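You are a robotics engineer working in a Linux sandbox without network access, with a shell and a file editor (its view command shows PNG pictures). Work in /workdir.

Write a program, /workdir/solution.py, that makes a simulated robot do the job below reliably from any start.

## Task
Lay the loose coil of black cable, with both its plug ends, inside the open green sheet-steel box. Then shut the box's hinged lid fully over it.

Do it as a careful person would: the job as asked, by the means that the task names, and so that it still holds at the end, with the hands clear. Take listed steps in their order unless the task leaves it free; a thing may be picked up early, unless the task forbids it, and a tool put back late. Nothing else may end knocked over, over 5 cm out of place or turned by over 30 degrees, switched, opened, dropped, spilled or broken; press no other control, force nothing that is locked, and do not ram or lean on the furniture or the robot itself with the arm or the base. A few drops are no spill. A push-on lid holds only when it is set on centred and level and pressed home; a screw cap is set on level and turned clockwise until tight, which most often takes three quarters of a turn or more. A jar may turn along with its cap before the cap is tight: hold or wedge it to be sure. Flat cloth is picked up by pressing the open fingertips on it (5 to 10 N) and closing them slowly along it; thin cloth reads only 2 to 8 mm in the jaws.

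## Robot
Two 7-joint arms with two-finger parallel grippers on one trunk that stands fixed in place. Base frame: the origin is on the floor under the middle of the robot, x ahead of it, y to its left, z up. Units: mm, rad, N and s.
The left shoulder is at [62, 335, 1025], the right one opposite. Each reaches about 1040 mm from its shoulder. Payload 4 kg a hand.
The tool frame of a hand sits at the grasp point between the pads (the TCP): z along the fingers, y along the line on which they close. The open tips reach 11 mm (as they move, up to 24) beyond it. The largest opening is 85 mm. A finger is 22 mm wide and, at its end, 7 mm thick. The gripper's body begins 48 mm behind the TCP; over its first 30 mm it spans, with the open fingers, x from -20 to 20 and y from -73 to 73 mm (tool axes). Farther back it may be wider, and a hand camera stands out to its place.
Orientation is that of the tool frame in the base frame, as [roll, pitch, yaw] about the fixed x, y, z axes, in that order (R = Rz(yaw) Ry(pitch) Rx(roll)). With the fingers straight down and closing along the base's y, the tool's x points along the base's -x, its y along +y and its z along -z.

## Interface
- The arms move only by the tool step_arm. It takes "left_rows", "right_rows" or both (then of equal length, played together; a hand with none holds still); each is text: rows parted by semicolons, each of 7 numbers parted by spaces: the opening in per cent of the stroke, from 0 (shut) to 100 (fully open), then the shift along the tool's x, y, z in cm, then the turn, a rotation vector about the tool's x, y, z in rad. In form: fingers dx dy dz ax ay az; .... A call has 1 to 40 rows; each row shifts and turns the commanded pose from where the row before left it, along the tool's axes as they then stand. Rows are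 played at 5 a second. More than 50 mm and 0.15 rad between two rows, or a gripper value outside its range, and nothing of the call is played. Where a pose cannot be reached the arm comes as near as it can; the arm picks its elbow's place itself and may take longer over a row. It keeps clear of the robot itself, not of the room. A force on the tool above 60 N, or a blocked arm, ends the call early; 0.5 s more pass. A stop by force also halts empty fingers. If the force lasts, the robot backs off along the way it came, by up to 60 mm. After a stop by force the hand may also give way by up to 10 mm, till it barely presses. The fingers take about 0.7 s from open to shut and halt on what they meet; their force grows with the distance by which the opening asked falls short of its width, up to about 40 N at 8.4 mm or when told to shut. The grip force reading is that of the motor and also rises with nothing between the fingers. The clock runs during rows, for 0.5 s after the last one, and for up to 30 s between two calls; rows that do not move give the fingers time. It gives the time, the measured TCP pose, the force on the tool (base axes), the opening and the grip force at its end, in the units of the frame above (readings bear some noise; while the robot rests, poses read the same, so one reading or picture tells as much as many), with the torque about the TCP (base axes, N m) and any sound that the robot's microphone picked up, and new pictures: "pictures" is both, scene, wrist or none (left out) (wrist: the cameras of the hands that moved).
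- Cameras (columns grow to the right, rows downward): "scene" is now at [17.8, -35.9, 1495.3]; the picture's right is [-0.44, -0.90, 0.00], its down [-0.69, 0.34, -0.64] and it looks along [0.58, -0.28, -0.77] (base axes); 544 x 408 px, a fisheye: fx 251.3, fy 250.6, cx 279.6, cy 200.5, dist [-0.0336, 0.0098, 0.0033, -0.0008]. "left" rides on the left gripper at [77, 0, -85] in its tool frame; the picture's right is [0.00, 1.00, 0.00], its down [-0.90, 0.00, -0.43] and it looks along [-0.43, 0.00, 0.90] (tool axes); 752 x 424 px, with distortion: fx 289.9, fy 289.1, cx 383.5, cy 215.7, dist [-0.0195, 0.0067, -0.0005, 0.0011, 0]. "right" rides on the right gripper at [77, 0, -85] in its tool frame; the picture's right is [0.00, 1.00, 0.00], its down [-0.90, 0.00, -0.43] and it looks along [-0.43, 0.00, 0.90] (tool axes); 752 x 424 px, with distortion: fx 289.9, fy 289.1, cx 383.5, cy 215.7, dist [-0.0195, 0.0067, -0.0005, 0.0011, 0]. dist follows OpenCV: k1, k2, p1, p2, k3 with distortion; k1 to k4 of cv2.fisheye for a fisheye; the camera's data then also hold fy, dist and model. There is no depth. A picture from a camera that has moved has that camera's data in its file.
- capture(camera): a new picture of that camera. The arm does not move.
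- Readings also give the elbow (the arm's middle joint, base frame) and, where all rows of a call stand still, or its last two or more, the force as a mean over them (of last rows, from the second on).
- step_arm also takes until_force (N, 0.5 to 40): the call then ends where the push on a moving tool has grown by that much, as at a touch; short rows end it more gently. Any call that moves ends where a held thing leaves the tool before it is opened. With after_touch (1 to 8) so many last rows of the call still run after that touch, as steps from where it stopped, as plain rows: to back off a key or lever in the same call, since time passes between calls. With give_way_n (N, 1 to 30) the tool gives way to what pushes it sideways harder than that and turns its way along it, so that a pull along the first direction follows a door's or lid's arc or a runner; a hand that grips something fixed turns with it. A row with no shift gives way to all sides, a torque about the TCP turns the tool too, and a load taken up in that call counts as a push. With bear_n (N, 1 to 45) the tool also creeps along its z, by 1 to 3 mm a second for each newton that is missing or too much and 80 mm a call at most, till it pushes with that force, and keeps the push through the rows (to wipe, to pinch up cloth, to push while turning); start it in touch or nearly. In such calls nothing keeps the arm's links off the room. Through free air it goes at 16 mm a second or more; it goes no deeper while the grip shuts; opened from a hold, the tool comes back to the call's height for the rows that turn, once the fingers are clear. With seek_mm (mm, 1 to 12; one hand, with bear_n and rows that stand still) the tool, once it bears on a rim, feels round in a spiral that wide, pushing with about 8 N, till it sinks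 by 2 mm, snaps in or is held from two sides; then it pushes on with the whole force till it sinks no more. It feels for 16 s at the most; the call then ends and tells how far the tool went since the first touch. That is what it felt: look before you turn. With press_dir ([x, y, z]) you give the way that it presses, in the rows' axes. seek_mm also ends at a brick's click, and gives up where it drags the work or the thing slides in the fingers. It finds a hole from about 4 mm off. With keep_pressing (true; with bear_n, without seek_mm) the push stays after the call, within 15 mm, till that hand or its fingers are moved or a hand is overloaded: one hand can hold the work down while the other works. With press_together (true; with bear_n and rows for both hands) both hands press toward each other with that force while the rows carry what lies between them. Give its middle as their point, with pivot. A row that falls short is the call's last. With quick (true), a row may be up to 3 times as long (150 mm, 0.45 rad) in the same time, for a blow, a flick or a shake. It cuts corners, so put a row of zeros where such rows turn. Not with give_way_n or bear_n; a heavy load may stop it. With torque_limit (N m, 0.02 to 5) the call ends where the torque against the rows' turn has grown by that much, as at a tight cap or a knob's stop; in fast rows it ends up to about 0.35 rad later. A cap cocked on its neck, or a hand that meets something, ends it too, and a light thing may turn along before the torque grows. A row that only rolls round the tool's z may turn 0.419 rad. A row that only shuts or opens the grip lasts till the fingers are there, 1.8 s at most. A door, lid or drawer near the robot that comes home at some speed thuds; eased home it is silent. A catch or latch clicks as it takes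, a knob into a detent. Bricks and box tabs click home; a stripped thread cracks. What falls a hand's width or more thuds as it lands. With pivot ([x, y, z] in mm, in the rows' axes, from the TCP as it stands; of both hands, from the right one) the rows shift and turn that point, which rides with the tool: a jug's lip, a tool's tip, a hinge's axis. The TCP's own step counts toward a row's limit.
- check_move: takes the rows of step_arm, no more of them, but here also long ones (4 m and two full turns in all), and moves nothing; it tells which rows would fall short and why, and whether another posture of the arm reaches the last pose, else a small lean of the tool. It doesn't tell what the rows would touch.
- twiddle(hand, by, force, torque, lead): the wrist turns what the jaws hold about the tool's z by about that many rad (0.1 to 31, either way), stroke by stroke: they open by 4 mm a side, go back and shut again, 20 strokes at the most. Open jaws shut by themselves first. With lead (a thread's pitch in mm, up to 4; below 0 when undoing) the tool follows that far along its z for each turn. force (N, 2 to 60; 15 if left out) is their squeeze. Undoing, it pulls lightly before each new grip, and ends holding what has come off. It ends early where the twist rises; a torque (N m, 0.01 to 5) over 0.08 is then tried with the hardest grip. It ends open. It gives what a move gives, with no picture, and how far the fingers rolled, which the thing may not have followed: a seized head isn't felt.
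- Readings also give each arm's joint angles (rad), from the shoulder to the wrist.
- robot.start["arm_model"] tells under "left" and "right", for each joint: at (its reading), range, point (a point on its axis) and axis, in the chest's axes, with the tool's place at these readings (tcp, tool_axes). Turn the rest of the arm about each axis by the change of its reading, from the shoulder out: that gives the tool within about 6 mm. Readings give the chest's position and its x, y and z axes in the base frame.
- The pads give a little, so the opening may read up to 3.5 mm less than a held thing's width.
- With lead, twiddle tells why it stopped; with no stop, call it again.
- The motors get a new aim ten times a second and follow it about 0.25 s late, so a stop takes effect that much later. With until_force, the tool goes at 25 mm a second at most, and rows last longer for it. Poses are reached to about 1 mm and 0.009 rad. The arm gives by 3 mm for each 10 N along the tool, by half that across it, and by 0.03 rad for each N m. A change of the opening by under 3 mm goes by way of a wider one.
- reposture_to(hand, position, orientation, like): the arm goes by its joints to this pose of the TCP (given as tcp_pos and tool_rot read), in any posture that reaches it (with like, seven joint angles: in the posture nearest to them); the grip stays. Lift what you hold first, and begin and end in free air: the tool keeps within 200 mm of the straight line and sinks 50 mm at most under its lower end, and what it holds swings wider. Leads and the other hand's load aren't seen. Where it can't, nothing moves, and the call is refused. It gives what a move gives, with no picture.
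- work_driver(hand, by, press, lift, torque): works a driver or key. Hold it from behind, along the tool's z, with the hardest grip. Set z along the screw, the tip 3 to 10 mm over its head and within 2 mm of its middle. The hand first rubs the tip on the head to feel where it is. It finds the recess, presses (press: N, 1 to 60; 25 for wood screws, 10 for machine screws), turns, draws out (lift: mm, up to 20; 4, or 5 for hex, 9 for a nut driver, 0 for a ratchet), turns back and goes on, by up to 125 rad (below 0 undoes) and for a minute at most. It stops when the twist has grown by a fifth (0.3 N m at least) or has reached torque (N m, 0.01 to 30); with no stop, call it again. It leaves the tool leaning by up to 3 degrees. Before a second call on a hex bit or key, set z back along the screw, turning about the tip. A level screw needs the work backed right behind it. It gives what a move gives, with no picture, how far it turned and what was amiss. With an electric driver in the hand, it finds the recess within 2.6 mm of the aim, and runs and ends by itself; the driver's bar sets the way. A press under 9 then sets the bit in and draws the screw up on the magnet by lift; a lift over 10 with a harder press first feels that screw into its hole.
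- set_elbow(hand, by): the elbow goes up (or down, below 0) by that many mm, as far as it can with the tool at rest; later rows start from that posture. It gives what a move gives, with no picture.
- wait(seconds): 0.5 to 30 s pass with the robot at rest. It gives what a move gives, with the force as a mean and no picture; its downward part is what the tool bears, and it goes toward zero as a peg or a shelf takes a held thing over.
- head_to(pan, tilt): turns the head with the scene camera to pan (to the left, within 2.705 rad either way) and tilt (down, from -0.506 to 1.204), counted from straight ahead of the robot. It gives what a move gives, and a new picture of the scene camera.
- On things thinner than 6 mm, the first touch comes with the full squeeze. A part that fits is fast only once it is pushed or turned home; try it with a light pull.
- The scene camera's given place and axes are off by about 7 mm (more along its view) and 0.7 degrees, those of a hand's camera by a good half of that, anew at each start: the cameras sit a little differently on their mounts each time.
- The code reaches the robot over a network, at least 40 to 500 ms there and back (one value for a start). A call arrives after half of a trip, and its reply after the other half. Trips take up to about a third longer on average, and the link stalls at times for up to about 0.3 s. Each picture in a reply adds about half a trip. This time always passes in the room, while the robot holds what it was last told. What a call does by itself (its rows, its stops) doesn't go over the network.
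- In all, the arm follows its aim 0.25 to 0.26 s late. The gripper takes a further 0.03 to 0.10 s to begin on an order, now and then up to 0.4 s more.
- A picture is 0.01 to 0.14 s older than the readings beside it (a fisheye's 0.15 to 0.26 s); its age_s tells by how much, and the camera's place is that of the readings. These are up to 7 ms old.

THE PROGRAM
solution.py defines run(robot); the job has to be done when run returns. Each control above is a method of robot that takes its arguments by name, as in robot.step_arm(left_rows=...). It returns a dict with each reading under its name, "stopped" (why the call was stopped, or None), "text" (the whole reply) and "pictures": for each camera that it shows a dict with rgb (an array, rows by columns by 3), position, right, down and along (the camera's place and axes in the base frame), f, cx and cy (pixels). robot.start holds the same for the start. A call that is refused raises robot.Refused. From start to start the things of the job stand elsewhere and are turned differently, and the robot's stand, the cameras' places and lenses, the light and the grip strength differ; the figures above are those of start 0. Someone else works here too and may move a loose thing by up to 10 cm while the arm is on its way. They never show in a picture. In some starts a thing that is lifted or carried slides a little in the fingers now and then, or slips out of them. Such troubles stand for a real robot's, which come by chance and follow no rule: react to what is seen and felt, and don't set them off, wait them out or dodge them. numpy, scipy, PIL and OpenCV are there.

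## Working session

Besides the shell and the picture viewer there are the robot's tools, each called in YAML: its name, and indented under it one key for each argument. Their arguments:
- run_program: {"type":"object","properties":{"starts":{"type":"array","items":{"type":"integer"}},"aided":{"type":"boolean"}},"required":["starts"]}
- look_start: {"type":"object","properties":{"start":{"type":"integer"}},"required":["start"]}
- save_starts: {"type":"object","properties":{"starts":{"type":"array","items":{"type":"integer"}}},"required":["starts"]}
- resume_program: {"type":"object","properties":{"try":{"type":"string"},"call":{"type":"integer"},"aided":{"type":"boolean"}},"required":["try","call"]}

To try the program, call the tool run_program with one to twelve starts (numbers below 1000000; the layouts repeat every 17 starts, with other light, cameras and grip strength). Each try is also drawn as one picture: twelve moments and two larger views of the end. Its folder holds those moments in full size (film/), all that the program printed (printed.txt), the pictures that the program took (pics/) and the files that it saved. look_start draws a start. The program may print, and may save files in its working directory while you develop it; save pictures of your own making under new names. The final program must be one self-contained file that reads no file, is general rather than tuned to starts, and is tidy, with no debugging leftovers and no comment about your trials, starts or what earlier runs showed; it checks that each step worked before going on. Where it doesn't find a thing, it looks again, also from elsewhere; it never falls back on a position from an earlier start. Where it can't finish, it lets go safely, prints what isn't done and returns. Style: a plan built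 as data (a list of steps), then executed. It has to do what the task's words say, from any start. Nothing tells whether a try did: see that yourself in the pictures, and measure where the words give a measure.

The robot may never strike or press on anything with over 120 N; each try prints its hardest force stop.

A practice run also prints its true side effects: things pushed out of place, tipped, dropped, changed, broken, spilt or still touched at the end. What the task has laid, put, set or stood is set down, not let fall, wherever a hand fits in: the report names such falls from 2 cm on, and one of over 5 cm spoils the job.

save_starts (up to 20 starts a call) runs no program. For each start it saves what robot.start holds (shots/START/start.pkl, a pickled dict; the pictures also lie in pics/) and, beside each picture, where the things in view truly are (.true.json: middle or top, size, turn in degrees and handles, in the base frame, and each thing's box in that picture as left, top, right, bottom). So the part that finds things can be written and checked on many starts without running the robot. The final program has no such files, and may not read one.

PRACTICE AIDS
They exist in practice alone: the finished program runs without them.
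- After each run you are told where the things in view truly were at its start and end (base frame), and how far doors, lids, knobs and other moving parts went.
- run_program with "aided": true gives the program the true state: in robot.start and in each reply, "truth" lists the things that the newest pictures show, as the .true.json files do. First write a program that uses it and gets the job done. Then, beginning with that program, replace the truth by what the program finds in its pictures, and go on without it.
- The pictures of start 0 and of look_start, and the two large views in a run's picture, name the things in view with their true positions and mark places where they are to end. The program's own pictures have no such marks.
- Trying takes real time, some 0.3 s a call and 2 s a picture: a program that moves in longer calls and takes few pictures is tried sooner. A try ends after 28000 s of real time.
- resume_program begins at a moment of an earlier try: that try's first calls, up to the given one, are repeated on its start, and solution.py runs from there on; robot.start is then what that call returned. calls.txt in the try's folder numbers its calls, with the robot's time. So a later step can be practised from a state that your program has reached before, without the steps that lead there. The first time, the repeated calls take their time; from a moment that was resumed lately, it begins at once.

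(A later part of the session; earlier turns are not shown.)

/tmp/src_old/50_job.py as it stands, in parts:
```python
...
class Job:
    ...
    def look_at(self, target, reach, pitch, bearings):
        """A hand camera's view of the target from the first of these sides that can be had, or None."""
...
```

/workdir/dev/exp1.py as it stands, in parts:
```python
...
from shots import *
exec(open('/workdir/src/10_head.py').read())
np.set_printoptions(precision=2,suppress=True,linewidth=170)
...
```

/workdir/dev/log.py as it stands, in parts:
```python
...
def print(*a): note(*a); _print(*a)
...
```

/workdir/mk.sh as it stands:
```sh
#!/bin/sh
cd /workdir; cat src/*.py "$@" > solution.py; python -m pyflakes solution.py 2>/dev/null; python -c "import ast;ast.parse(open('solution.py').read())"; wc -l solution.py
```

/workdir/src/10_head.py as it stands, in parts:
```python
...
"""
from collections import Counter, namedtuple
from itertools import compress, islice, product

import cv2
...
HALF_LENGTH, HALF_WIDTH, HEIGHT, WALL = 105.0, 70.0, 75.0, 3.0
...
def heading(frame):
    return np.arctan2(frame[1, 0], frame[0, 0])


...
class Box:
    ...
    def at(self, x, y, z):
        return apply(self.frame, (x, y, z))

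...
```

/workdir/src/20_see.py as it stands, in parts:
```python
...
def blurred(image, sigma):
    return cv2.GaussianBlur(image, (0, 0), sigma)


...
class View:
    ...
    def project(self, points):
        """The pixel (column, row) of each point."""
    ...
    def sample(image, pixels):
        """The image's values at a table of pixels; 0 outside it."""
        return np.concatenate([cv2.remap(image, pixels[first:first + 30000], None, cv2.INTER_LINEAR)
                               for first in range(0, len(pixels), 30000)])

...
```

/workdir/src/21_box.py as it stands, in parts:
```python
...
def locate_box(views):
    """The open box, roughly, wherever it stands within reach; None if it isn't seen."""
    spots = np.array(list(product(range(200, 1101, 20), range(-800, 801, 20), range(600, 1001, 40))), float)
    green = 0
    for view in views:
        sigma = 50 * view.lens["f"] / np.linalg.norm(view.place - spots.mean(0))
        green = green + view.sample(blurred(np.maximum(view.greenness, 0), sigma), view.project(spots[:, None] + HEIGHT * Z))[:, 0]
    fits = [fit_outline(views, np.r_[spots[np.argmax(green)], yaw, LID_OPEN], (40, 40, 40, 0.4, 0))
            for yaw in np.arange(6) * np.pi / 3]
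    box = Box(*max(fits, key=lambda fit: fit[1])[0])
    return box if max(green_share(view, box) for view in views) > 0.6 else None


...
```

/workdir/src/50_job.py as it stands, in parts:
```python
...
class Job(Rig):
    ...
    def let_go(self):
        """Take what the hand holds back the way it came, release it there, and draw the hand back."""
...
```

```bash
cd /workdir && sed -n 830,1294p solution.py
```

```text
# hold is the tool's pose in the cable's frame; a route's way and goal are poses of the cable.
Transfer = namedtuple("Transfer", "arm hold hover route")
Route = namedtuple("Route", "way goal crosses_rim")
# The hand comes along the handle from one end, slanting toward the lid.
HandleGrip = namedtuple("HandleGrip", "arm end slant flipped")


def pinches(box, cable):
    """Tool poses that pinch the coil's bundle from above, each with its awkwardness, the plainest first."""
    leans = [0 * X] + [np.tan(angle) * toward(bearing)
                       for angle, bearing in product((0.12, 0.3, 0.5), np.arange(12) * np.pi / 6)]
    fingers, core, found = finger_blocks(PINCH_OPENING), apply(cable, CABLE_CORE), []
    for around, lean in product(np.radians(np.arange(30, 331, 15)), leans):
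        spoke, down = cable @ pose(turn=Z * around), unit(lean - Z)
        middle, tangent = apply(spoke, COIL_RADIUS * X), spoke[:3, 1]
        tool = aimed(middle - down * tip_reach(SHUT), down, tangent)
        bite = min(10, (lowest(tool, fingers) - box.floor(middle)) / -down[2] - TIP_SWING)
        tool, slant = shifted(tool, bite * down), abs(down @ tangent)
        if slant > 0.65 or bite + 8 * slant < 3.5:
            continue
        if min(gap_to_blocks(apply(inverse(shifted(tool, -back * down)), core), fingers)
               for back in (-3, 25)) > BUNDLE_RADIUS + 1:
            awkwardness = abs(around - np.pi) + 3 * np.linalg.norm(lean) + 2 * slant
            found += [(awkwardness, tool), (awkwardness, tool @ pose(turn=Z * np.pi))]
    return sorted(found, key=lambda entry: entry[0])


def at_height(cable, height):
    """The cable's pose, moved up or down till its lowest point is at this height."""
    return shifted(cable, Z * (height + BUNDLE_RADIUS - apply(cable, CABLE_CORE)[:, 2].min()))


def near_end(box):
    """Which end of the box, along its x, faces the robot."""
    return -1.0 if box.frame[:2, 0] @ box.frame[:2, 3] > 0 else 1.0


def places_in_box(arm, box, hold):
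    """Poses of the cable on the box's floor that the hand can give it, the best first."""
    facing_front = heading(box.frame) - np.pi / 2 - heading(hold)
    outward = unit((box.at(0, 0, 0) - arm.shoulder) * (1, 1, 0))
    for lean, twist in product((0, 0.12, 0.24), (0, 0.25, -0.25, 0.5, -0.5)):
        flat = pose(box.at(0, 0, WALL + BUNDLE_RADIUS), Z * (facing_front + twist))
        core = apply(inverse(box.frame) @ flat, CABLE_CORE)[:, :2]
        options = []
        for shift in np.arange(-30, 31, 6):
            cable = shifted(flat, box.frame[:3, :2] @ ((shift, 0) - (core.min(0) + core.max(0)) / 2))
            cable = turned(cable, lean * np.cross(outward, Z), cable[:3, 3])
            tool = cable @ hold
            if box.room(cable) > 12 and arm.stretch(shifted(tool, Z * OVER_RIM)) < arm.STRETCH:
                gap = box.gap([tool, shifted(tool, 40 * Z)], hand_blocks(RELEASE_OPENING))
                options.append((min(gap, box.room(cable) - 6), cable))
        margin, cable = max(options, key=lambda option: option[0], default=(0, None))
        if margin > SAFE_GAP:
            yield at_height(cable, box.bench + WALL)


def sweep(start, end, long_way=False):
    """Poses from start to end that turn about the vertical, the short or the long way round."""
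    turn = wrapped(heading(end) - heading(start))
    if long_way:
        turn -= np.sign(turn) * 2 * np.pi
    count = int(abs(turn) / 0.4) + 1
    return [shifted(turned(start, Z * turn * share, start[:3, 3]), (end[:3, 3] - start[:3, 3]) * share)
            for share in np.arange(1, count) / count] + [end]


def routes_into_box(arm, box, cable, hold):
    """Ways into the box: low over the bench, then up before its near end, to cross the rim from there."""
    outward, low, high = box.frame[:3, 0] * near_end(box), box.bench + CARRY_HEIGHT, box.bench + OVER_RIM
    for goal in places_in_box(arm, box, hold):
        trailing = ((apply(goal, CABLE_CORE) - box.at(0, 0, 0)) @ outward).min()
        brink = at_height(shifted(goal, outward * (HALF_LENGTH + 20 - trailing)), high)
        for height, run_up, long_way in product((low, high), (25, 90), (False, True)):
            lifted, before = at_height(cable, height), at_height(shifted(brink, outward * run_up), height)
            yield Route([lifted, *sweep(lifted, before, long_way), brink], goal, True)


def routes_within_box(arm, box, cable, hold):
    """The way by which a cable that fell into the box is laid anew, nearer to the middle."""
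    along = box.frame[:3, 0]
    goal = shifted(cable, along * np.clip((box.at(0, 0, 0) - cable[:3, 3]) @ along, -15, 15))
    yield Route([at_height(cable, box.bench + CARRY_HEIGHT)], goal, False)


def routes_to_bench(arm, box, cable, hold):
    """Ways to the bench before the box's near end, with the cable levelled as far as the hand can lean."""
    normal, spot = cable[:3, 2] * np.sign(cable[2, 2]), box.at(near_end(box) * (HALF_LENGTH + 170), 20, 0)
    options = [turned(cable, unit(np.cross(normal, up)) * np.arccos(normal @ up) * share, cable[:3, 3])
               for up, share in product((Z, -Z), (1, 0.85, 0.7))]
    level = min((p for p in options if (p @ hold)[2, 2] < -np.cos(0.62)), key=tilt, default=None)
    if level is None or tilt(level) > 0.55:
        return
    for height, turn in product((CARRY_HEIGHT, OVER_RIM), (0, 0.7, -0.7, 1.5, -1.5)):
        lifted, before, after = (at_height(p, box.bench + height) for p in (cable, cable, level))
        before, after = (shifted(turned(p, Z * turn, p[:3, 3]), (spot - p[:3, 3]) * (1, 1, 0))
                         for p in (before, after))
        yield Route([lifted, before, after], at_height(after, box.bench), False)


def above_goal(route):
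    return at_height(route.goal, apply(route.way[-1], CABLE_CORE)[:, 2].min() - BUNDLE_RADIUS)


def workable(arm, angles, box, cable, hold, route):
    """Whether the arm can follow the route with hand and cable clear of the box and the bench."""
    corners = [*route.way, above_goal(route), route.goal]
    way = track(corners, 20, 0.2)
    tools, hand = [p @ hold for p in way], hand_blocks(SHUT)
    least_gap = min(SAFE_GAP, box.gap([cable], CABLE_BLOCKS) - 2) if box.holds(cable) else SAFE_GAP
    return (max(arm.stretch(p) for p in tools) < arm.STRETCH
            and lowest(tools[-1], hand[-3:]) > box.bench + 15
            and box.gap(way, CABLE_BLOCKS) > least_gap
            and box.gap(tools, hand) > SAFE_GAP / 2
            and arm.follows(angles, [p @ hold for p in corners]) is not None)


def transfers(arms, box, cable, routes, failed):
    """Transfers by such routes, each with its cost, from the plainest pinches that have not failed before."""
    for awkwardness, tool in pinches(box, cable):
        hold, hover = inverse(cable) @ tool, tool @ pose(-Z * (75 + 70 * np.sin(tilt(cable))))
        if (any(distance(tool, other) < 12 and angle_between(tool, other) < 0.4 for other in failed)
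                or box.gap(track([hover, tool], 20, 1), hand_blocks(PINCH_OPENING)) < SAFE_GAP / 2):
            continue
        for arm in arms:
            angles = arm.posture(hover)
            route = angles is not None and next((route for route in routes(arm, box, cable, hold)
                                                 if workable(arm, angles, box, cable, hold, route)), None)
            turning = route and sum(map(angle_between, route.way, route.way[1:]))
            yield route and (2 * awkwardness + turning + 30 * tilt(route.goal), Transfer(arm, hold, hover, route))


def plan_transfer(arms, box, cable, failed):
    """The hand, pinch and route that take the cable into the box or else to a better spot; or None."""
    if box.holds(cable):
        choices = [(routes_within_box, 1000)]
    elif lies_flat(cable):
        choices = [(routes_into_box, 60), (routes_to_bench, 1000)]
    else:
        choices = [(routes_to_bench, 1000)]
    for routes, patience in choices:
        tried = islice(transfers(arms, box, cable, routes, failed), patience)
        best = min(islice(filter(None, tried), 4), key=lambda entry: entry[0], default=None)
        if best:
            return best[1]
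    return None


def on_handle(box, grip, angle, back=0.0):
    """The tool pose that holds the handle with the lid at this angle, or stands back from it."""
    along = -grip.end * X * np.cos(grip.slant) - Z * np.sin(grip.slant)
    fingertips = np.array([11 * grip.end, HANDLE[1], HANDLE[2] - 8.5])
    return box.lid(angle) @ aimed(fingertips - (tip_reach(10) + back) * along, along, Z)


def off_the_lid(box, grip):
    """The poses by which the hand leaves the handle of the shut lid."""
    return [on_handle(box, grip, 0, 45), shifted(on_handle(box, grip, 0, 75), 70 * Z)]


def handle_grips(arms, box):
    """The grips with which the lid can be led all the way down, the best first."""
    ends, slants = (near_end(box), -near_end(box)), (0.35, 0.2, 0.6, 0.9)
    for end, slant, flipped, arm in product(ends, slants, (False, True), arms):
        grip = HandleGrip(arm, end, slant, flipped)
        angles = arm.posture(on_handle(box, grip, box.angle, 160), flipped)
        arc = [on_handle(box, grip, angle) for angle in np.linspace(box.angle, 0, 12)]
        if angles is not None and arm.follows(angles, arc + off_the_lid(box, grip)) is not None:
            yield grip


def vantage(target, bearing, reach, pitch):
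    """The tool pose whose camera sees the target, clear of the fingers, from this side and distance."""
    side, lean = toward(bearing), pitch - 0.25
    camera = target + reach * (np.sin(pitch) * side + np.cos(pitch) * Z)
    return aimed(camera, -np.sin(lean) * side - np.cos(lean) * Z, side) @ pose(-CAMERA_PLACE)



# ---------------------------------------------------------------- the job

# Where to look for the cable: how far from the box's middle toward its near end, and toward its hinge.
SEARCH_SPOTS = [(280, 40), (HALF_LENGTH, 0), (0, -20), (450, 0), (280, 250), (100, -250), (-250, -100)]
NEARLY_SHUT = 0.14  # the lid's angle from which it is eased home by feel


class Job(Rig):
    """What is known of the things, and the steps of the job."""

    def __init__(self, robot):
        super().__init__(robot)
        self.cable = None  # its pose, as last known
        self.cable_views = []  # the views that show how a propped-up cable rests
        self.laid = False  # whether it has been set down since it was last picked up
        self.failed_pinches = []
        self.hold = self.route = self.handle_grip = None
        self.handle_tries = 0
        self.trail = []  # the hand's poses since it began to take hold of something

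    # ---- means

    def search_cable(self):
        """One look for the cable after another, each giving its pose or None."""
        box, self.cable_views = self.box, []
        spots = [box.at(near_end(box) * along, across, 30) for along, across in SEARCH_SPOTS]
        looks = [(spot, from_all_sides) for from_all_sides in (False, True) for spot in spots]
        if self.cable is not None:
            looks.insert(0, (np.r_[self.cable[:2, 3], box.bench + 30], True))
        yield plain_cable(self.arm.look(), box)
        for spot, from_all_sides in looks:
            facing = np.arctan2(-spot[1], -spot[0])
            top = self.look_at(spot, 300, 0.25, facing + np.arange(-3, 4) * 0.5)
            yield top and plain_cable(top, box)
            if top and from_all_sides:
                sides = [self.look_at(spot, 300, 0.65, facing + side + np.array([-0.2, 0, 0.2]))
                         for side in (-1.1, 0, 1.1)]
                self.cable_views = [top, *filter(None, sides)]
                yield awkward_cable(self.cable_views, box, spot)

    def confirm_cable(self, tolerance):
        """A new sighting of the cable, which must show it about where it was found."""
        earlier = [] if lies_flat(self.cable) else self.cable_views
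        sighting = follow_cable([*earlier, self.arm.look()], self.box, self.cable)
        least = 0.25 if self.box.holds(self.cable) else 0.42  # it shows only dimly in the box
        if (sighting.score < least or distance(sighting.cable, self.cable) > tolerance
                or angle_between(sighting.cable, self.cable) > 0.3):
            raise Setback("the cable no longer lies where it was seen")
        return sighting

    def check_grip(self, thing, least, most):
        if not least < self.arm.width < most:
            raise Setback(f"the {thing} is not in the fingers")

    def lead(self, *poses, force=None):
        """Move the hand with what it holds; with a force, only till it touches, telling whether it did."""
        self.trail += poses
        return self.arm.feel(*poses, force=force) if force else self.arm.move(*poses, step=20, turn_step=0.1)

    def let_go(self):
        """Take what the hand holds back the way it came, release it there, and draw the hand back."""
        arm, way = self.arm, self.trail[:1] + track(self.trail, 10, 0.05)
        if way and arm.opening == 0:
            if arm.width > 4:
                here = np.argmin([distance(arm.tool, p) + 100 * angle_between(arm.tool, p) for p in way])
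                arm.run_through(way[here::-1], 20, 0.1, until_force=10)
            arm.grip(RELEASE_OPENING)
        self.leave_off()
        if way:
            arm.run_through([arm.tool @ pose(-60 * Z)], 20, 0.1)

    def leave_off(self):
        """Note that the hand is empty, and where it has left the cable if it had that."""
        if self.hold is not None:
            self.cable = self.arm.tool @ inverse(self.hold)
        self.trail, self.hold = [], None

    def handle(self, angle, back=0):
        return on_handle(self.box, self.handle_grip, angle, back)

    def stowed(self):
        return self.laid and self.box.holds(self.cable)

    # ---- steps

    def find_box(self):
        if self.box:
            self.clear_hands()
        rough = locate_box([View(self.picture("scene")), *(arm.look() for arm in self.arms)])
        for pan in (0, -0.9, 0.9):
            rough = rough or locate_box([View(self.call("head_to", pan=pan, tilt=0.8)["pictures"]["scene"])])
        if not rough:
            raise Setback("the open box is not to be seen")
        self.box = rough
        view = self.look_at(rough.at(0, 0, 60), 330, 0.45, heading(rough.frame) - np.pi / 2 + np.array([-0.4, 0, 0.4]))
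        box, score = fit_box(rough, [view], shift=25, rise=20) if view else (None, 0)
        if score < 0.35:
            raise Setback("a close look does not show the box")
        self.box = box

    def find_cable(self):
        cable = next((found for found in self.search_cable() if found is not None), None)
        if cable is None:
            raise Setback("the cable is not to be seen")
        self.cable = cable

    def reach_for_cable(self):
        box = self.box
        transfer = plan_transfer(self.arms, box, self.cable, self.failed_pinches)
        if transfer is None and self.failed_pinches:
            transfer = plan_transfer(self.arms, box, self.cable, [])
        failed_inside = sum(box.underlies(tool[:3, 3]) for tool in self.failed_pinches)
        if box.holds(self.cable) and (transfer is None or failed_inside >= 4):
            print("The cable fell into the box and can't be laid anew; it is left as it lies.")
            self.laid = True
            return
        if transfer is None:
            raise Setback("neither hand can pinch the cable where it lies")
        self.failed_pinches.append(self.cable @ transfer.hold)  # till it has worked
        self.travel(transfer.arm, transfer.hover, PINCH_OPENING)
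        sighting = self.confirm_cable(tolerance=15)
        if sighting.plugs < 0.25 and not box.holds(self.cable):
            raise Setback("its plugs are not where they were thought to be")
        self.cable, self.hold, self.route = sighting.cable, transfer.hold, transfer.route

    def pinch_cable(self):
        arm, tool = self.arm, self.cable @ self.hold
        self.trail = [arm.tool]
        arm.move(tool @ pose(-45 * Z), tool @ pose(-25 * Z))
        self.confirm_cable(tolerance=8)
        self.laid = False
        if arm.feel(tool @ pose(20 * lies_flat(self.cable) * Z), force=4):
            if apply(inverse(tool), arm.tool[:3, 3])[2] < -7:
                raise Setback("a finger came down on something")
            arm.move(arm.tool @ pose(-TIP_SWING * Z))
        self.trail, self.hold = [arm.tool], inverse(self.cable) @ arm.tool
        arm.grip(0)
        self.check_grip("cable", 9, 24)
        self.failed_pinches.pop()

    def lift_cable(self):
        self.lead(shifted(self.arm.tool, Z * (self.route.way[0][2, 3] - self.cable[2, 3])))
        self.check_grip("cable", 9, 24)

    def carry_cable(self):
        self.lead(*(cable @ self.hold for cable in self.route.way))
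        self.check_grip("cable", 9, 24)

    def aim_into_box(self):
        """Before the rim: see where the box is and how the cable hangs, and choose its place anew."""
        if not self.route.crosses_rim:
            return
        arm, view = self.arm, self.arm.look()
        if distance(Box(*fit_outline([view], self.box.values, (15, 15, 0, 0, 0))[0]).frame, self.box.frame) > 14:
            raise Setback("the box no longer stands where it was seen")
        sighting = fit_cable([view], self.box, arm.tool @ inverse(self.hold), (3, 3, 2, 0.05, 0.05, 0.1),
                             pivot=apply(arm.tool, 18 * Z))
        if sighting.coil < 0.3 or sighting.plugs < 0.2:
            raise Setback("the cable has shifted in the fingers")
        self.hold = inverse(sighting.cable) @ arm.tool
        places = places_in_box(arm, self.box, self.hold)
        goal = min(places, key=lambda place: angle_between(place, self.route.goal), default=self.route.goal)
        self.route = self.route._replace(goal=goal)

    def set_cable_down(self):
        arm, goal = self.arm, self.route.goal @ self.hold
        if not self.lead(above_goal(self.route) @ self.hold, shifted(goal, -15 * Z), force=3):
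            raise Setback("the cable did not come to rest")
        self.check_grip("cable", 9, 24)
        if self.box.underlies(goal[:3, 3]) and distance(arm.tool, goal) > 15:
            raise Setback("the cable met something on its way down")
        arm.move(shifted(arm.tool, 10 * np.sin(tilt(arm.tool)) * Z))
        arm.grip(RELEASE_OPENING)
        self.laid = True
        drawn_back = arm.tool @ pose(-30 * Z)
        arm.move(drawn_back, shifted(drawn_back, Z * (OVER_RIM - 30)))
        self.leave_off()

    def check_cable(self):
        self.find_cable()
        if not self.box.holds(self.cable):
            raise Setback("it is not in the box yet")

    def reach_for_handle(self):
        grips = list(handle_grips(self.arms, self.box))
        if not grips:
            raise Setback("neither hand can lead the lid down")
        self.handle_grip = grips[self.handle_tries % len(grips)]
        self.handle_tries += 1
        arm, views = self.handle_grip.arm, []
        self.travel(arm, self.handle(self.box.angle, 160), HANDLE_OPENING, self.handle_grip.flipped)
        for back in (80, 30):
            views.append(arm.look())
            box, score = fit_box(self.box, views, shift=6, rise=4, swing=0.02)
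            if score < 0.4:
                raise Setback("the box no longer stands as it was seen")
            self.box, self.trail = box, [arm.tool]
            arm.move(self.handle(box.angle, back))

    def grip_handle(self):
        if self.arm.feel(self.handle(self.box.angle), force=4):
            raise Setback("the hand met something on its way to the handle")
        self.trail = [self.arm.tool]
        self.arm.grip(0)
        self.check_grip("handle", 4, 13)

    def lower_lid(self):
        self.lead(*map(self.handle, np.linspace(self.box.angle, min(NEARLY_SHUT, self.box.angle), 35)))
        self.check_grip("handle", 4, 13)

    def ease_lid_home(self):
        arm, last_arc = self.arm, [self.handle(angle) for angle in np.linspace(NEARLY_SHUT, -0.05, 40)]
        for _ in range(3):  # a jolt of the box can feel like a touch
            self.lead(*(tool for tool in last_arc if tool[2, 3] < arm.tool[2, 3]), force=6)
            if arm.tool[2, 3] < self.handle(0)[2, 3] + 6:
                break
        else:
            raise Setback("something holds the lid up")
        arm.grip(RELEASE_OPENING)
        arm.move(*off_the_lid(self.box, self.handle_grip))
        self.leave_off()

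    def look_at_lid(self):
        box = self.box
        from_end = heading(box.frame) + np.pi * (near_end(box) < 0) + np.array([-0.3, 0, 0.3])
        for pitch in (0.7, 0.4):
            view = self.look_at(box.at(0, 0, HEIGHT), 300, pitch, from_end)
            seen = view and fit_lid(box, view)
            if seen:
                self.box = seen
                return
        raise Setback("the pictures do not show how it stands")

    def check_lid(self):
        if self.box.angle > 0.1:
            raise Setback(f"it stands open by {np.degrees(self.box.angle):.0f} degrees")

    def clear_hands(self):
        self.park(self.arm)
        for arm in self.arms:
            self.park(arm)


# After a setback the job goes on from the step named by back_to. A step is left out where its unless holds.
Step = namedtuple("Step", "what action back_to unless", defaults=[lambda job: False])

PLAN = [
    Step("find the box", Job.find_box, back_to=Job.find_box),
    Step("find the cable", Job.find_cable, back_to=Job.find_box),
    Step("reach for the cable", Job.reach_for_cable, back_to=Job.find_cable, unless=Job.stowed),
    Step("pinch the coil", Job.pinch_cable, back_to=Job.find_cable, unless=Job.stowed),
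    Step("lift the cable", Job.lift_cable, back_to=Job.find_cable, unless=Job.stowed),
    Step("carry the cable", Job.carry_cable, back_to=Job.find_cable, unless=Job.stowed),
    Step("aim the cable into the box", Job.aim_into_box, back_to=Job.find_box, unless=Job.stowed),
    Step("set the cable down", Job.set_cable_down, back_to=Job.find_box, unless=Job.stowed),
    Step("see the whole cable inside the box", Job.check_cable, back_to=Job.find_cable),
    Step("reach for the lid's handle", Job.reach_for_handle, back_to=Job.find_box),
    Step("grip the handle", Job.grip_handle, back_to=Job.look_at_lid),
    Step("lower the lid", Job.lower_lid, back_to=Job.look_at_lid),
    Step("ease the lid home", Job.ease_lid_home, back_to=Job.look_at_lid),
    Step("look at the lid", Job.look_at_lid, back_to=Job.look_at_lid),
    Step("see the lid shut", Job.check_lid, back_to=Job.reach_for_handle),
    Step("take the hands clear", Job.clear_hands, back_to=Job.clear_hands),
]
TRIES = 8  # for each step


def run(robot):
    job, failures, index = Job(robot), Counter(), 0
    actions = [step.action for step in PLAN]
    while index < len(PLAN):
        step = PLAN[index]
        try:
            if not step.unless(job):
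                step.action(job)
            index += 1
        except Setback as why:
            print(f"Could not {step.what}: {why}.")
            job.let_go()
            failures[step] += 1
            if failures[step] == TRIES:
                print("Not done: " + "; ".join(rest.what for rest in PLAN[index:]) + ".")
                return
            index = actions.index(step.back_to)
    print("The cable lies in the box and the lid is shut.")
```

```bash
cd /workdir && cat > dev/lint.py <<'EOF'
import ast,re,sys
src=open('solution.py').read()
tree=ast.parse(src)
names=set()
for n in ast.walk(tree):
    if isinstance(n,(ast.FunctionDef,ast.ClassDef)): names.add(n.name)
    if isinstance(n,ast.Name) and isinstance(n.ctx,ast.Store): names.add(n.id)
    if isinstance(n,ast.Attribute) and isinstance(n.ctx,ast.Store): names.add(n.attr)
    if isinstance(n,ast.alias): names.add(n.asname or n.name)
loads=set()
for n in ast.walk(tree):
    if isinstance(n,ast.Name) and isinstance(n.ctx,ast.Load): loads.add(n.id)
    if isinstance(n,ast.Attribute) and isinstance(n.ctx,ast.Load): loads.add(n.attr)
print('unused',sorted(names-loads))
for f in ast.walk(tree):
    if isinstance(f,ast.FunctionDef):
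        used={n.id for n in ast.walk(f) if isinstance(n,ast.Name)}
        for a in f.args.args:
            if a.arg not in used: print('unused arg',f.name,a.arg)
L=src.split('\n')
for i,l in enumerate(L,1):
    if len(l)>118: print('long',i,len(l))
    if l!=l.rstrip(): print('trailing',i)
    if l.startswith('# ------'):
        k=0
        while L[i-2-k]=='' : k+=1
        if k!=2: print('blank before section',i,k)
EOF
python dev/lint.py; tail -3 src/21_box.py; cat dev/log.py
```

```text
unused ['_', 'run']
unused arg routes_within_box arm
unused arg routes_within_box hold
unused arg routes_to_bench arm
long 449 131
blank before section 483 0
blank before section 1010 3
long 1104 119
             for angle in np.linspace(0, LID_OPEN, 8)]
    scores = support([view], placed(np.array([each.lid() for each in boxes]), LID_WIRE))
    return max(compress(boxes, scores > 0.55), key=lambda each: each.angle, default=None)
# ---- development only: log every call, and keep pictures with their readings
import pickle as _pk, time as _time
np.set_printoptions(precision=1,suppress=True,linewidth=200)
_call=Job.call; _shots=[]; _log=open('log.txt','w'); _print=print; _T={}
def note(*a): _print(*a,file=_log,flush=True)
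def print(*a): note(*a); _print(*a)
def _logged(self,control,**kw):
    import sys
    r=_call(self,control,**kw); R=self.readings
    f=sys._getframe(1); who=[]
    while f and f.f_code.co_name!='run': who.append(f.f_code.co_name); f=f.f_back
    h='left' if 'left_rows' in kw else 'right' if 'right_rows' in kw else kw.get('hand')
    self.n=getattr(self,'n',0)+1
    if h: note('%3d %6.1f %s %s %s w%.1f F%s q%s %s %s'%(self.n,R['t'],who[-1],h[0],R[h+'_tcp_pos'],R[h+'_width'],R[h+'_wrist_force'],np.array(R[h+'_joint angles']),(r['stopped'] or '').split(';')[0][:90],[l[:100] for l in r['text'].split('\n') if l.startswith('heard') or 'reach' in l] or ''))
    if 'heard' in r['text']: _print(self.n,who[-1],[l for l in r['text'].split('\n') if l.startswith('heard')])
    for c,p in r.get('pictures',{}).items():
        T={}
        for t in r.get('truth',[]):
            if t['name'] in('coiled cable','steel battery box','battery box lid'): T.setdefault(t['name'],{}).update(t)
        _T.update(T)
        k=T.get('coiled cable'); b=T.get('steel battery box'); l=T.get('battery box lid')
        note('%3d        %s PIC %s'%(self.n,who[-1],c),k and (k['centre'],k['yaw'],k['tilt']),b and (b.get('centre') or b.get('top'),b['yaw']),l and l['now'])
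        q=dict(p); q['png']=cv2.imencode('.png',q.pop('rgb'))[1]
        _shots.append(dict(n=self.n,step=who[-1],camera=c,pic=q,truth=T,hold=self.hold,box=None if self.box is None else self.box.values,readings={a:b for a,b in R.items() if a not in('pictures','truth','text','arm_model')}))
    return r
Job.call=_logged
_depth=[0]
def _wrap(name,tell):
    f=globals()[name]
    def g(*a,**k):
        t0=_time.process_time(); _depth[0]+=1
        try: r=f(*a,**k)
        finally: _depth[0]-=1
        if not _depth[0]: note('      >',name,tell(r,*a) if r is not None else None,'%.1fs'%(_time.process_time()-t0))
        return r
    globals()[name]=g
def _tc(g,*a):
    t=_T.get('coiled cable'); c=apply(g.cable,19.5*X)
    return 'score %.2f coil %.2f plugs %.2f at %s yaw %.0f tilt %.0f'%(*g[:3],c,np.degrees(heading(g.cable)),np.degrees(tilt(g.cable)))+(' ERR %s %.0f'%(c-t['centre'],np.degrees(wrapped(heading(g.cable)-np.radians(t['yaw'])))) if t else '')
def _tb(b,*a):
    t=_T.get('steel battery box')
    return '%s yaw %.1f lid %.1f'%(b.values[:3],*np.degrees(b.values[3:]))+(' ERR %s'%(b.values[:3]-[*(t.get('centre') or t['top'])[:2],780]) if t else '')
def _tp(p,arms,box,cable,*a):
    pt=apply(p.hold,Z*18); r=p.route
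    return '%s around %.0f lean %.2f %s turn %.1f goal tilt %.2f'%(p.arm.name,np.degrees(np.arctan2(pt[1],pt[0]))%360,tilt(cable@p.hold),'IN' if r.crosses_rim else 'AGAIN' if box.holds(cable) else 'BENCH',sum(map(angle_between,r.way,r.way[1:])),tilt(r.goal))
for _n in ('fit_cable','follow_cable','locate_cable'): _wrap(_n,_tc)
_wrap('locate_box',_tb); _wrap('fit_box',lambda r,*a:'score %.2f '%r[1]+_tb(r[0])); _wrap('plan_transfer',_tp); _wrap('fit_lid',_tb)
_run=run
def run(robot):
    try: _run(robot)
    finally: _pk.dump(_shots,open('shots.pkl','wb'))
```

```bash
cd /workdir && python - <<'EOF'
import re,glob
def sub(path,a,b):
    s=open(path).read(); assert s.count(a)==1,(path,a,s.count(a)); open(path,'w').write(s.replace(a,b))
sub('src/21_box.py','''        green = green + view.sample(blurred(np.maximum(view.greenness, 0), sigma), view.project(spots[:, None] + HEIGHT * Z))[:, 0]
''','''        patches = blurred(np.maximum(view.greenness, 0), sigma)
        green = green + view.sample(patches, view.project(spots[:, None] + HEIGHT * Z))[:, 0]
''')
sub('src/50_job.py','''        view = self.look_at(rough.at(0, 0, 60), 330, 0.45, heading(rough.frame) - np.pi / 2 + np.array([-0.4, 0, 0.4]))
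''','''        from_front = heading(rough.frame) - np.pi / 2 + np.array([-0.4, 0, 0.4])
        view = self.look_at(rough.at(0, 0, 60), 330, 0.45, from_front)
''')
sub('src/50_job.py','''            print(f"Could not {step.what}: {why}.")
            job.let_go()
''','''            print(f"Could not {step.what}: {why}.")
            with suppress(Setback):
                job.let_go()
''')
sub('src/10_head.py','''from collections import Counter, namedtuple
''','''from collections import Counter, namedtuple
from contextlib import suppress
''')
files=sorted(glob.glob('src/*.py'))
for f in files:
    s=open(f).read().strip('\n')+'\n'
    if f!=files[-1]: s+='\n\n'
    open(f,'w').write(s)
EOF
./mk.sh && python dev/lint.py; ./mk.sh dev/log.py
```

```text
1299 solution.py
unused ['_', 'run']
unused arg routes_within_box arm
unused arg routes_within_box hold
unused arg routes_to_bench arm
1350 solution.py
```

run_program:
  starts: [100,101,102,103,104,105,106,107,108,109,110,111]

```text
start 100: the program ran to its end; ended at 173 s after 52 calls; force stops 0; side effects: none; picture: runs/035_start100/film.png
truly, at the start (base frame, mm): coiled cable middle [369.0, 168.0, 787.0], turned 7.0 degrees; steel battery box top [693.0, -85.0, 783.0], turned -45.0 degrees; battery box lid middle [759.0, -19.0, 927.0], turned to 105.0 degrees (shut 0.0, open 105.0)
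truly, at the end (base frame, mm): battery box lid middle [694.0, -86.0, 859.0], turned to -0.0 degrees (shut 0.0, open 105.0)
truly, parts that move: battery box lid turns from 0 (shut) to 105 (open) degrees: 105 at the start, -0 to 105 on the way, -0 at the end; transmitter model wheel turns from 0 (shut) to 360 (open) degrees: -0 at the start, -0 to -0 on the way, -0 at the end; roll stick turns from 0 (shut) to 22 (open) degrees: -0 at the start, -0 to -0 on the way, -0 at the end; yaw stick turns from 0 (shut) to 22 (open) degrees: -0 at the start, -0 to -0 on the way, -0 at the end
Could not pinch the coil: the cable no longer lies where it was seen.
44 ease_lid_home ['heard: thud']
The cable lies in the box and the lid is shut.

start 101: the program ran to its end; ended at 158 s after 45 calls; force stops 0; side effects: none; picture: runs/035_start101/film.png
truly, at the start (base frame, mm): coiled cable middle [448.0, -3.0, 787.0], turned -54.0 degrees; steel battery box top [658.0, -120.0, 783.0], turned -45.0 degrees; battery box lid middle [724.0, -54.0, 927.0], turned to 105.0 degrees (shut 0.0, open 105.0); steel battery box middle [658.0, -120.0, 817.0], turned -45.0 degrees
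truly, at the end (base frame, mm): battery box lid middle [660.0, -120.0, 859.0], turned to -0.0 degrees (shut 0.0, open 105.0)
truly, parts that move: battery box lid turns from 0 (shut) to 105 (open) degrees: 105 at the start, 0 to 105 on the way, -0 at the end; transmitter model wheel turns from 0 (shut) to 360 (open) degrees: -0 at the start, -0 to -0 on the way, -0 at the end; pitch stick turns from 0 (shut) to 24 (open) degrees: -0.1 at the start, -0.1 to -0.1 on the way, -0.1 at the end; roll stick turns from 0 (shut) to 22 (open) degrees: -0 at the start, -0 to -0 on the way, -0 at the end; throttle stick turns from -24 (shut) to 24 (open) degrees: -24 at the start, -24 to -24 on the way, -24 at the end; yaw stick turns from 0 (shut) to 22 (open) degrees: -0 at the start, -0 to -0 on the way, -0 at the end; arm switch turns from -16 (shut) to 16 (open) degrees: -16 at the start, -16 to -16 on the way, -16 at the end
The cable lies in the box and the lid is shut.

start 102: the program ran to its end; ended at 172 s after 46 calls; force stops 0; side effects: none; picture: runs/035_start102/film.png
truly, at the start (base frame, mm): coiled cable middle [500.0, 92.0, 787.0], turned -135.0 degrees; steel battery box top [693.0, -156.0, 783.0], turned -45.0 degrees; battery box lid middle [759.0, -89.0, 927.0], turned to 105.0 degrees (shut 0.0, open 105.0)
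truly, at the end (base frame, mm): battery box lid middle [691.0, -157.0, 859.0], turned to -0.0 degrees (shut 0.0, open 105.0)
truly, parts that move: battery box lid turns from 0 (shut) to 105 (open) degrees: 105 at the start, 0 to 105 on the way, -0 at the end; beeper switch turns from -16 (shut) to 16 (open) degrees: -16 at the start, -16 to -16 on the way, -16 at the end; transmitter model wheel turns from 0 (shut) to 360 (open) degrees: -0 at the start, -0 to -0 on the way, -0 at the end; roll stick turns from 0 (shut) to 22 (open) degrees: -0 at the start, -0 to -0 on the way, -0 at the end; yaw stick turns from 0 (shut) to 22 (open) degrees: -0 at the start, -0 to -0 on the way, -0 at the end
The cable lies in the box and the lid is shut.

start 103: the program ran to its end; ended at 183 s after 52 calls; force stops 0; side effects: none; picture: runs/035_start103/film.png
truly, at the start (base frame, mm): coiled cable middle [514.0, 169.0, 787.0], turned -92.0 degrees; steel battery box top [658.0, -120.0, 783.0], turned -45.0 degrees; battery box lid middle [724.0, -54.0, 927.0], turned to 105.0 degrees (shut 0.0, open 105.0)
truly, at the end (base frame, mm): battery box lid middle [657.0, -120.0, 859.0], turned to -0.0 degrees (shut 0.0, open 105.0)
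truly, parts that move: battery box lid turns from 0 (shut) to 105 (open) degrees: 105 at the start, -0 to 105 on the way, -0 at the end; transmitter model wheel turns from 0 (shut) to 360 (open) degrees: -0 at the start, -0 to -0 on the way, -0 at the end; pitch stick turns from 0 (shut) to 24 (open) degrees: -0.1 at the start, -0.1 to -0.1 on the way, -0.1 at the end; roll stick turns from 0 (shut) to 22 (open) degrees: -0 at the start, -0 to -0 on the way, -0 at the end; yaw stick turns from 0 (shut) to 22 (open) degrees: -0 at the start, -0 to -0 on the way, -0 at the end
Could not pinch the coil: the cable no longer lies where it was seen.
44 ease_lid_home ['heard: thud']
The cable lies in the box and the lid is shut.

start 104: the program ran to its end; ended at 181 s after 52 calls; force stops 0; side effects: none; picture: runs/035_start104/film.png
truly, at the start (base frame, mm): coiled cable middle [456.0, 166.0, 787.0], turned 30.0 degrees; steel battery box top [658.0, -120.0, 783.0], turned -45.0 degrees; battery box lid middle [724.0, -54.0, 927.0], turned to 105.0 degrees (shut 0.0, open 105.0); steel battery box middle [658.0, -120.0, 817.0], turned -45.0 degrees
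truly, at the end (base frame, mm): battery box lid middle [658.0, -119.0, 859.0], turned to -0.0 degrees (shut 0.0, open 105.0)
truly, parts that move: battery box lid turns from 0 (shut) to 105 (open) degrees: 105 at the start, -0 to 105 on the way, -0 at the end; transmitter model wheel turns from 0 (shut) to 360 (open) degrees: -0 at the start, -0 to -0 on the way, -0 at the end; pitch stick turns from 0 (shut) to 24 (open) degrees: -0.1 at the start, -0.1 to -0.1 on the way, -0.1 at the end; roll stick turns from 0 (shut) to 22 (open) degrees: -0 at the start, -0 to -0 on the way, -0 at the end; throttle stick turns from -24 (shut) to 24 (open) degrees: -24 at the start, -24 to -24 on the way, -24 at the end; transmitter cal key slides from 0 (shut) to 1 (open) mm: -0 at the start, -0 to -0 on the way, -0 at the end; yaw stick turns from 0 (shut) to 22 (open) degrees: -0 at the start, -0 to -0 on the way, -0 at the end
Could not pinch the coil: the cable no longer lies where it was seen.
The cable lies in the box and the lid is shut.

start 105: the program ran to its end; ended at 182 s after 47 calls; force stops 0; side effects: none; picture: runs/035_start105/film.png
truly, at the start (base frame, mm): coiled cable middle [379.0, 93.0, 787.0], turned 143.0 degrees; steel battery box top [693.0, -85.0, 783.0], turned -45.0 degrees; battery box lid middle [759.0, -19.0, 927.0], turned to 105.0 degrees (shut 0.0, open 105.0)
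truly, at the end (base frame, mm): battery box lid middle [693.0, -86.0, 859.0], turned to -0.0 degrees (shut 0.0, open 105.0)
truly, parts that move: battery box lid turns from 0 (shut) to 105 (open) degrees: 105 at the start, -0 to 105 on the way, -0 at the end; transmitter model wheel turns from 0 (shut) to 360 (open) degrees: -0 at the start, -0 to -0 on the way, -0 at the end; roll stick turns from 0 (shut) to 22 (open) degrees: -0 at the start, -0 to -0 on the way, -0 at the end; throttle stick turns from -24 (shut) to 24 (open) degrees: -24 at the start, -24 to -24 on the way, -24 at the end; yaw stick turns from 0 (shut) to 22 (open) degrees: -0 at the start, -0 to -0 on the way, -0 at the end; arm switch turns from -16 (shut) to 16 (open) degrees: -16 at the start, -16 to -16 on the way, -16 at the end
The cable lies in the box and the lid is shut.

start 106: the program ran to its end; ended at 164 s after 55 calls; force stops 0; side effects: none; picture: runs/035_start106/film.png
truly, at the start (base frame, mm): coiled cable middle [400.0, 50.0, 787.0], turned -15.0 degrees; steel battery box top [622.0, -85.0, 783.0], turned -45.0 degrees; battery box lid middle [688.0, -19.0, 927.0], turned to 105.0 degrees (shut 0.0, open 105.0); steel battery box middle [622.0, -85.0, 817.0], turned -45.0 degrees; orange left-turning propeller middle [725.0, 89.0, 783.0], turned -126.0 degrees; red screwdriver middle [663.0, 328.0, 792.0], turned -140.0 degrees
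truly, at the end (base frame, mm): battery box lid middle [625.0, -83.0, 859.0], turned to -0.0 degrees (shut 0.0, open 105.0)
truly, parts that move: battery box lid turns from 0 (shut) to 105 (open) degrees: 105 at the start, -0 to 105 on the way, -0 at the end; transmitter model wheel turns from 0 (shut) to 360 (open) degrees: -0 at the start, -0 to -0 on the way, -0 at the end; roll stick turns from 0 (shut) to 22 (open) degrees: -0 at the start, -0 to -0 on the way, -0 at the end; yaw stick turns from 0 (shut) to 22 (open) degrees: -0 at the start, -0 to -0 on the way, -0 at the end
Could not pinch the coil: the cable no longer lies where it was seen.
Could not ease the lid home: something holds the lid up.
The cable lies in the box and the lid is shut.

start 107: the program ran to its end; ended at 163 s after 46 calls; force stops 0; side effects: none; picture: runs/035_start107/film.png
truly, at the start (base frame, mm): coiled cable middle [536.0, 142.0, 787.0], turned 153.0 degrees; steel battery box top [658.0, -120.0, 783.0], turned -45.0 degrees; battery box lid middle [724.0, -54.0, 927.0], turned to 105.0 degrees (shut 0.0, open 105.0); steel battery box middle [658.0, -120.0, 817.0], turned -45.0 degrees
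truly, at the end (base frame, mm): battery box lid middle [659.0, -119.0, 859.0], turned to -0.0 degrees (shut 0.0, open 105.0)
truly, parts that move: battery box lid turns from 0 (shut) to 105 (open) degrees: 105 at the start, -0 to 105 on the way, -0 at the end; transmitter model wheel turns from 0 (shut) to 360 (open) degrees: -0 at the start, -0 to -0 on the way, -0 at the end; pitch stick turns from 0 (shut) to 24 (open) degrees: -0.1 at the start, -0.1 to -0.1 on the way, -0.1 at the end; roll stick turns from 0 (shut) to 22 (open) degrees: -0 at the start, -0 to -0 on the way, -0 at the end; yaw stick turns from 0 (shut) to 22 (open) degrees: -0 at the start, -0 to -0 on the way, -0 at the end; arm switch turns from -16 (shut) to 16 (open) degrees: -16 at the start, -16 to -16 on the way, -16 at the end
The cable lies in the box and the lid is shut.

start 108: the program ran to its end; ended at 216 s after 70 calls; force stops 0; side effects: none; picture: runs/035_start108/film.png
truly, at the start (base frame, mm): coiled cable middle [395.0, 48.0, 787.0], turned 59.0 degrees; steel battery box top [693.0, -156.0, 783.0], turned -45.0 degrees; battery box lid middle [759.0, -89.0, 927.0], turned to 105.0 degrees (shut 0.0, open 105.0); steel battery box middle [693.0, -156.0, 817.0], turned -45.0 degrees
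truly, at the end (base frame, mm): battery box lid middle [692.0, -157.0, 859.0], turned to -0.0 degrees (shut 0.0, open 105.0)
truly, parts that move: battery box lid turns from 0 (shut) to 105 (open) degrees: 105 at the start, -0 to 105 on the way, -0 at the end; beeper switch turns from -16 (shut) to 16 (open) degrees: -16 at the start, -16 to -16 on the way, -16 at the end; transmitter model wheel turns from 0 (shut) to 360 (open) degrees: -0 at the start, -0 to -0 on the way, -0 at the end; pitch stick turns from 0 (shut) to 24 (open) degrees: -0.1 at the start, -0.1 to -0.1 on the way, -0.1 at the end; roll stick turns from 0 (shut) to 22 (open) degrees: -0 at the start, -0 to -0 on the way, -0 at the end
Could not carry the cable: the right hand was stopped in row 22 (right hand): the held thing left the tool; the commanded pose is now the measured one.
Could not lift the cable: the cable is not in the fingers.
62 ease_lid_home ['heard: thud']
The cable lies in the box and the lid is shut.

start 109: the program ran to its end; ended at 188 s after 54 calls; force stops 0; side effects: none; picture: runs/035_start109/film.png
truly, at the start (base frame, mm): coiled cable middle [418.0, 277.0, 787.0], turned 138.0 degrees; steel battery box top [622.0, -85.0, 783.0], turned -45.0 degrees; battery box lid middle [688.0, -19.0, 927.0], turned to 105.0 degrees (shut 0.0, open 105.0); red screwdriver middle [663.0, 328.0, 792.0], turned -140.0 degrees
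truly, at the end (base frame, mm): battery box lid middle [622.0, -85.0, 859.0], turned to -0.0 degrees (shut 0.0, open 105.0)
truly, parts that move: battery box lid turns from 0 (shut) to 105 (open) degrees: 105 at the start, 0 to 105 on the way, -0 at the end; beeper switch turns from -16 (shut) to 16 (open) degrees: -16 at the start, -16 to -16 on the way, -16 at the end; transmitter model wheel turns from 0 (shut) to 360 (open) degrees: -0 at the start, -0 to -0 on the way, -0 at the end; arm switch turns from -16 (shut) to 16 (open) degrees: -16 at the start, -16 to -16 on the way, -16 at the end; pitch stick turns from 0 (shut) to 24 (open) degrees: -0.1 at the start, -0.1 to -0.1 on the way, -0.1 at the end; roll stick turns from 0 (shut) to 22 (open) degrees: -0 at the start, -0 to -0 on the way, -0 at the end; transmitter back key slides from 0 (shut) to 1 (open) mm: -0 at the start, -0 to -0 on the way, -0 at the end; transmitter cal key slides from 0 (shut) to 1 (open) mm: -0 at the start, -0 to -0 on the way, -0 at the end
Could not pinch the coil: the cable no longer lies where it was seen.
The cable lies in the box and the lid is shut.

start 110: the program ran to its end; ended at 246 s after 65 calls; force stops 0; side effects: none; picture: runs/035_start110/film.png
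truly, at the start (base frame, mm): coiled cable middle [434.0, -5.0, 787.0], turned 137.0 degrees; steel battery box top [622.0, -156.0, 783.0], turned -45.0 degrees; battery box lid middle [688.0, -89.0, 927.0], turned to 105.0 degrees (shut 0.0, open 105.0); red screwdriver middle [663.0, 258.0, 792.0], turned -140.0 degrees; steel battery box middle [622.0, -156.0, 817.0], turned -45.0 degrees
truly, at the end (base frame, mm): battery box lid middle [631.0, -148.0, 859.0], turned to -0.0 degrees (shut 0.0, open 105.0)
truly, parts that move: battery box lid turns from 0 (shut) to 105 (open) degrees: 105 at the start, -0 to 105 on the way, -0 at the end; beeper switch turns from -16 (shut) to 16 (open) degrees: -16 at the start, -16 to -16 on the way, -16 at the end; transmitter model wheel turns from 0 (shut) to 360 (open) degrees: -0 at the start, -0 to -0 on the way, -0 at the end; pitch stick turns from 0 (shut) to 24 (open) degrees: -0.1 at the start, -0.1 to -0.1 on the way, -0.1 at the end; roll stick turns from 0 (shut) to 22 (open) degrees: -0 at the start, -0 to -0 on the way, -0 at the end; transmitter back key slides from 0 (shut) to 1 (open) mm: -0 at the start, -0 to -0 on the way, -0 at the end; transmitter cal key slides from 0 (shut) to 1 (open) mm: -0 at the start, -0 to -0 on the way, -0 at the end
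36 ease_lid_home ['heard: thud']
Could not ease the lid home: something holds the lid up.
Could not see the lid shut: it stands open by 102 degrees.
57 ease_lid_home ['heard: thud']
The cable lies in the box and the lid is shut.

start 111: the program ran to its end; ended at 174 s after 48 calls; force stops 0; side effects: none; picture: runs/035_start111/film.png
truly, at the start (base frame, mm): coiled cable middle [540.0, 183.0, 787.0], turned 145.0 degrees; steel battery box top [693.0, -85.0, 783.0], turned -45.0 degrees; battery box lid middle [759.0, -19.0, 927.0], turned to 105.0 degrees (shut 0.0, open 105.0)
truly, at the end (base frame, mm): battery box lid middle [691.0, -85.0, 859.0], turned to -0.0 degrees (shut 0.0, open 105.0)
truly, parts that move: battery box lid turns from 0 (shut) to 105 (open) degrees: 105 at the start, -0 to 105 on the way, -0 at the end; transmitter model wheel turns from 0 (shut) to 360 (open) degrees: -0 at the start, -0 to -0 on the way, -0 at the end; pitch stick turns from 0 (shut) to 24 (open) degrees: -0.1 at the start, -0.1 to -0.1 on the way, -0.1 at the end; roll stick turns from 0 (shut) to 22 (open) degrees: -0 at the start, -0 to -0 on the way, -0 at the end; throttle stick turns from -24 (shut) to 24 (open) degrees: -24 at the start, -24 to -24 on the way, -24 at the end; yaw stick turns from 0 (shut) to 22 (open) degrees: -0 at the start, -0 to -0 on the way, -0 at the end
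The cable lies in the box and the lid is shut.
```

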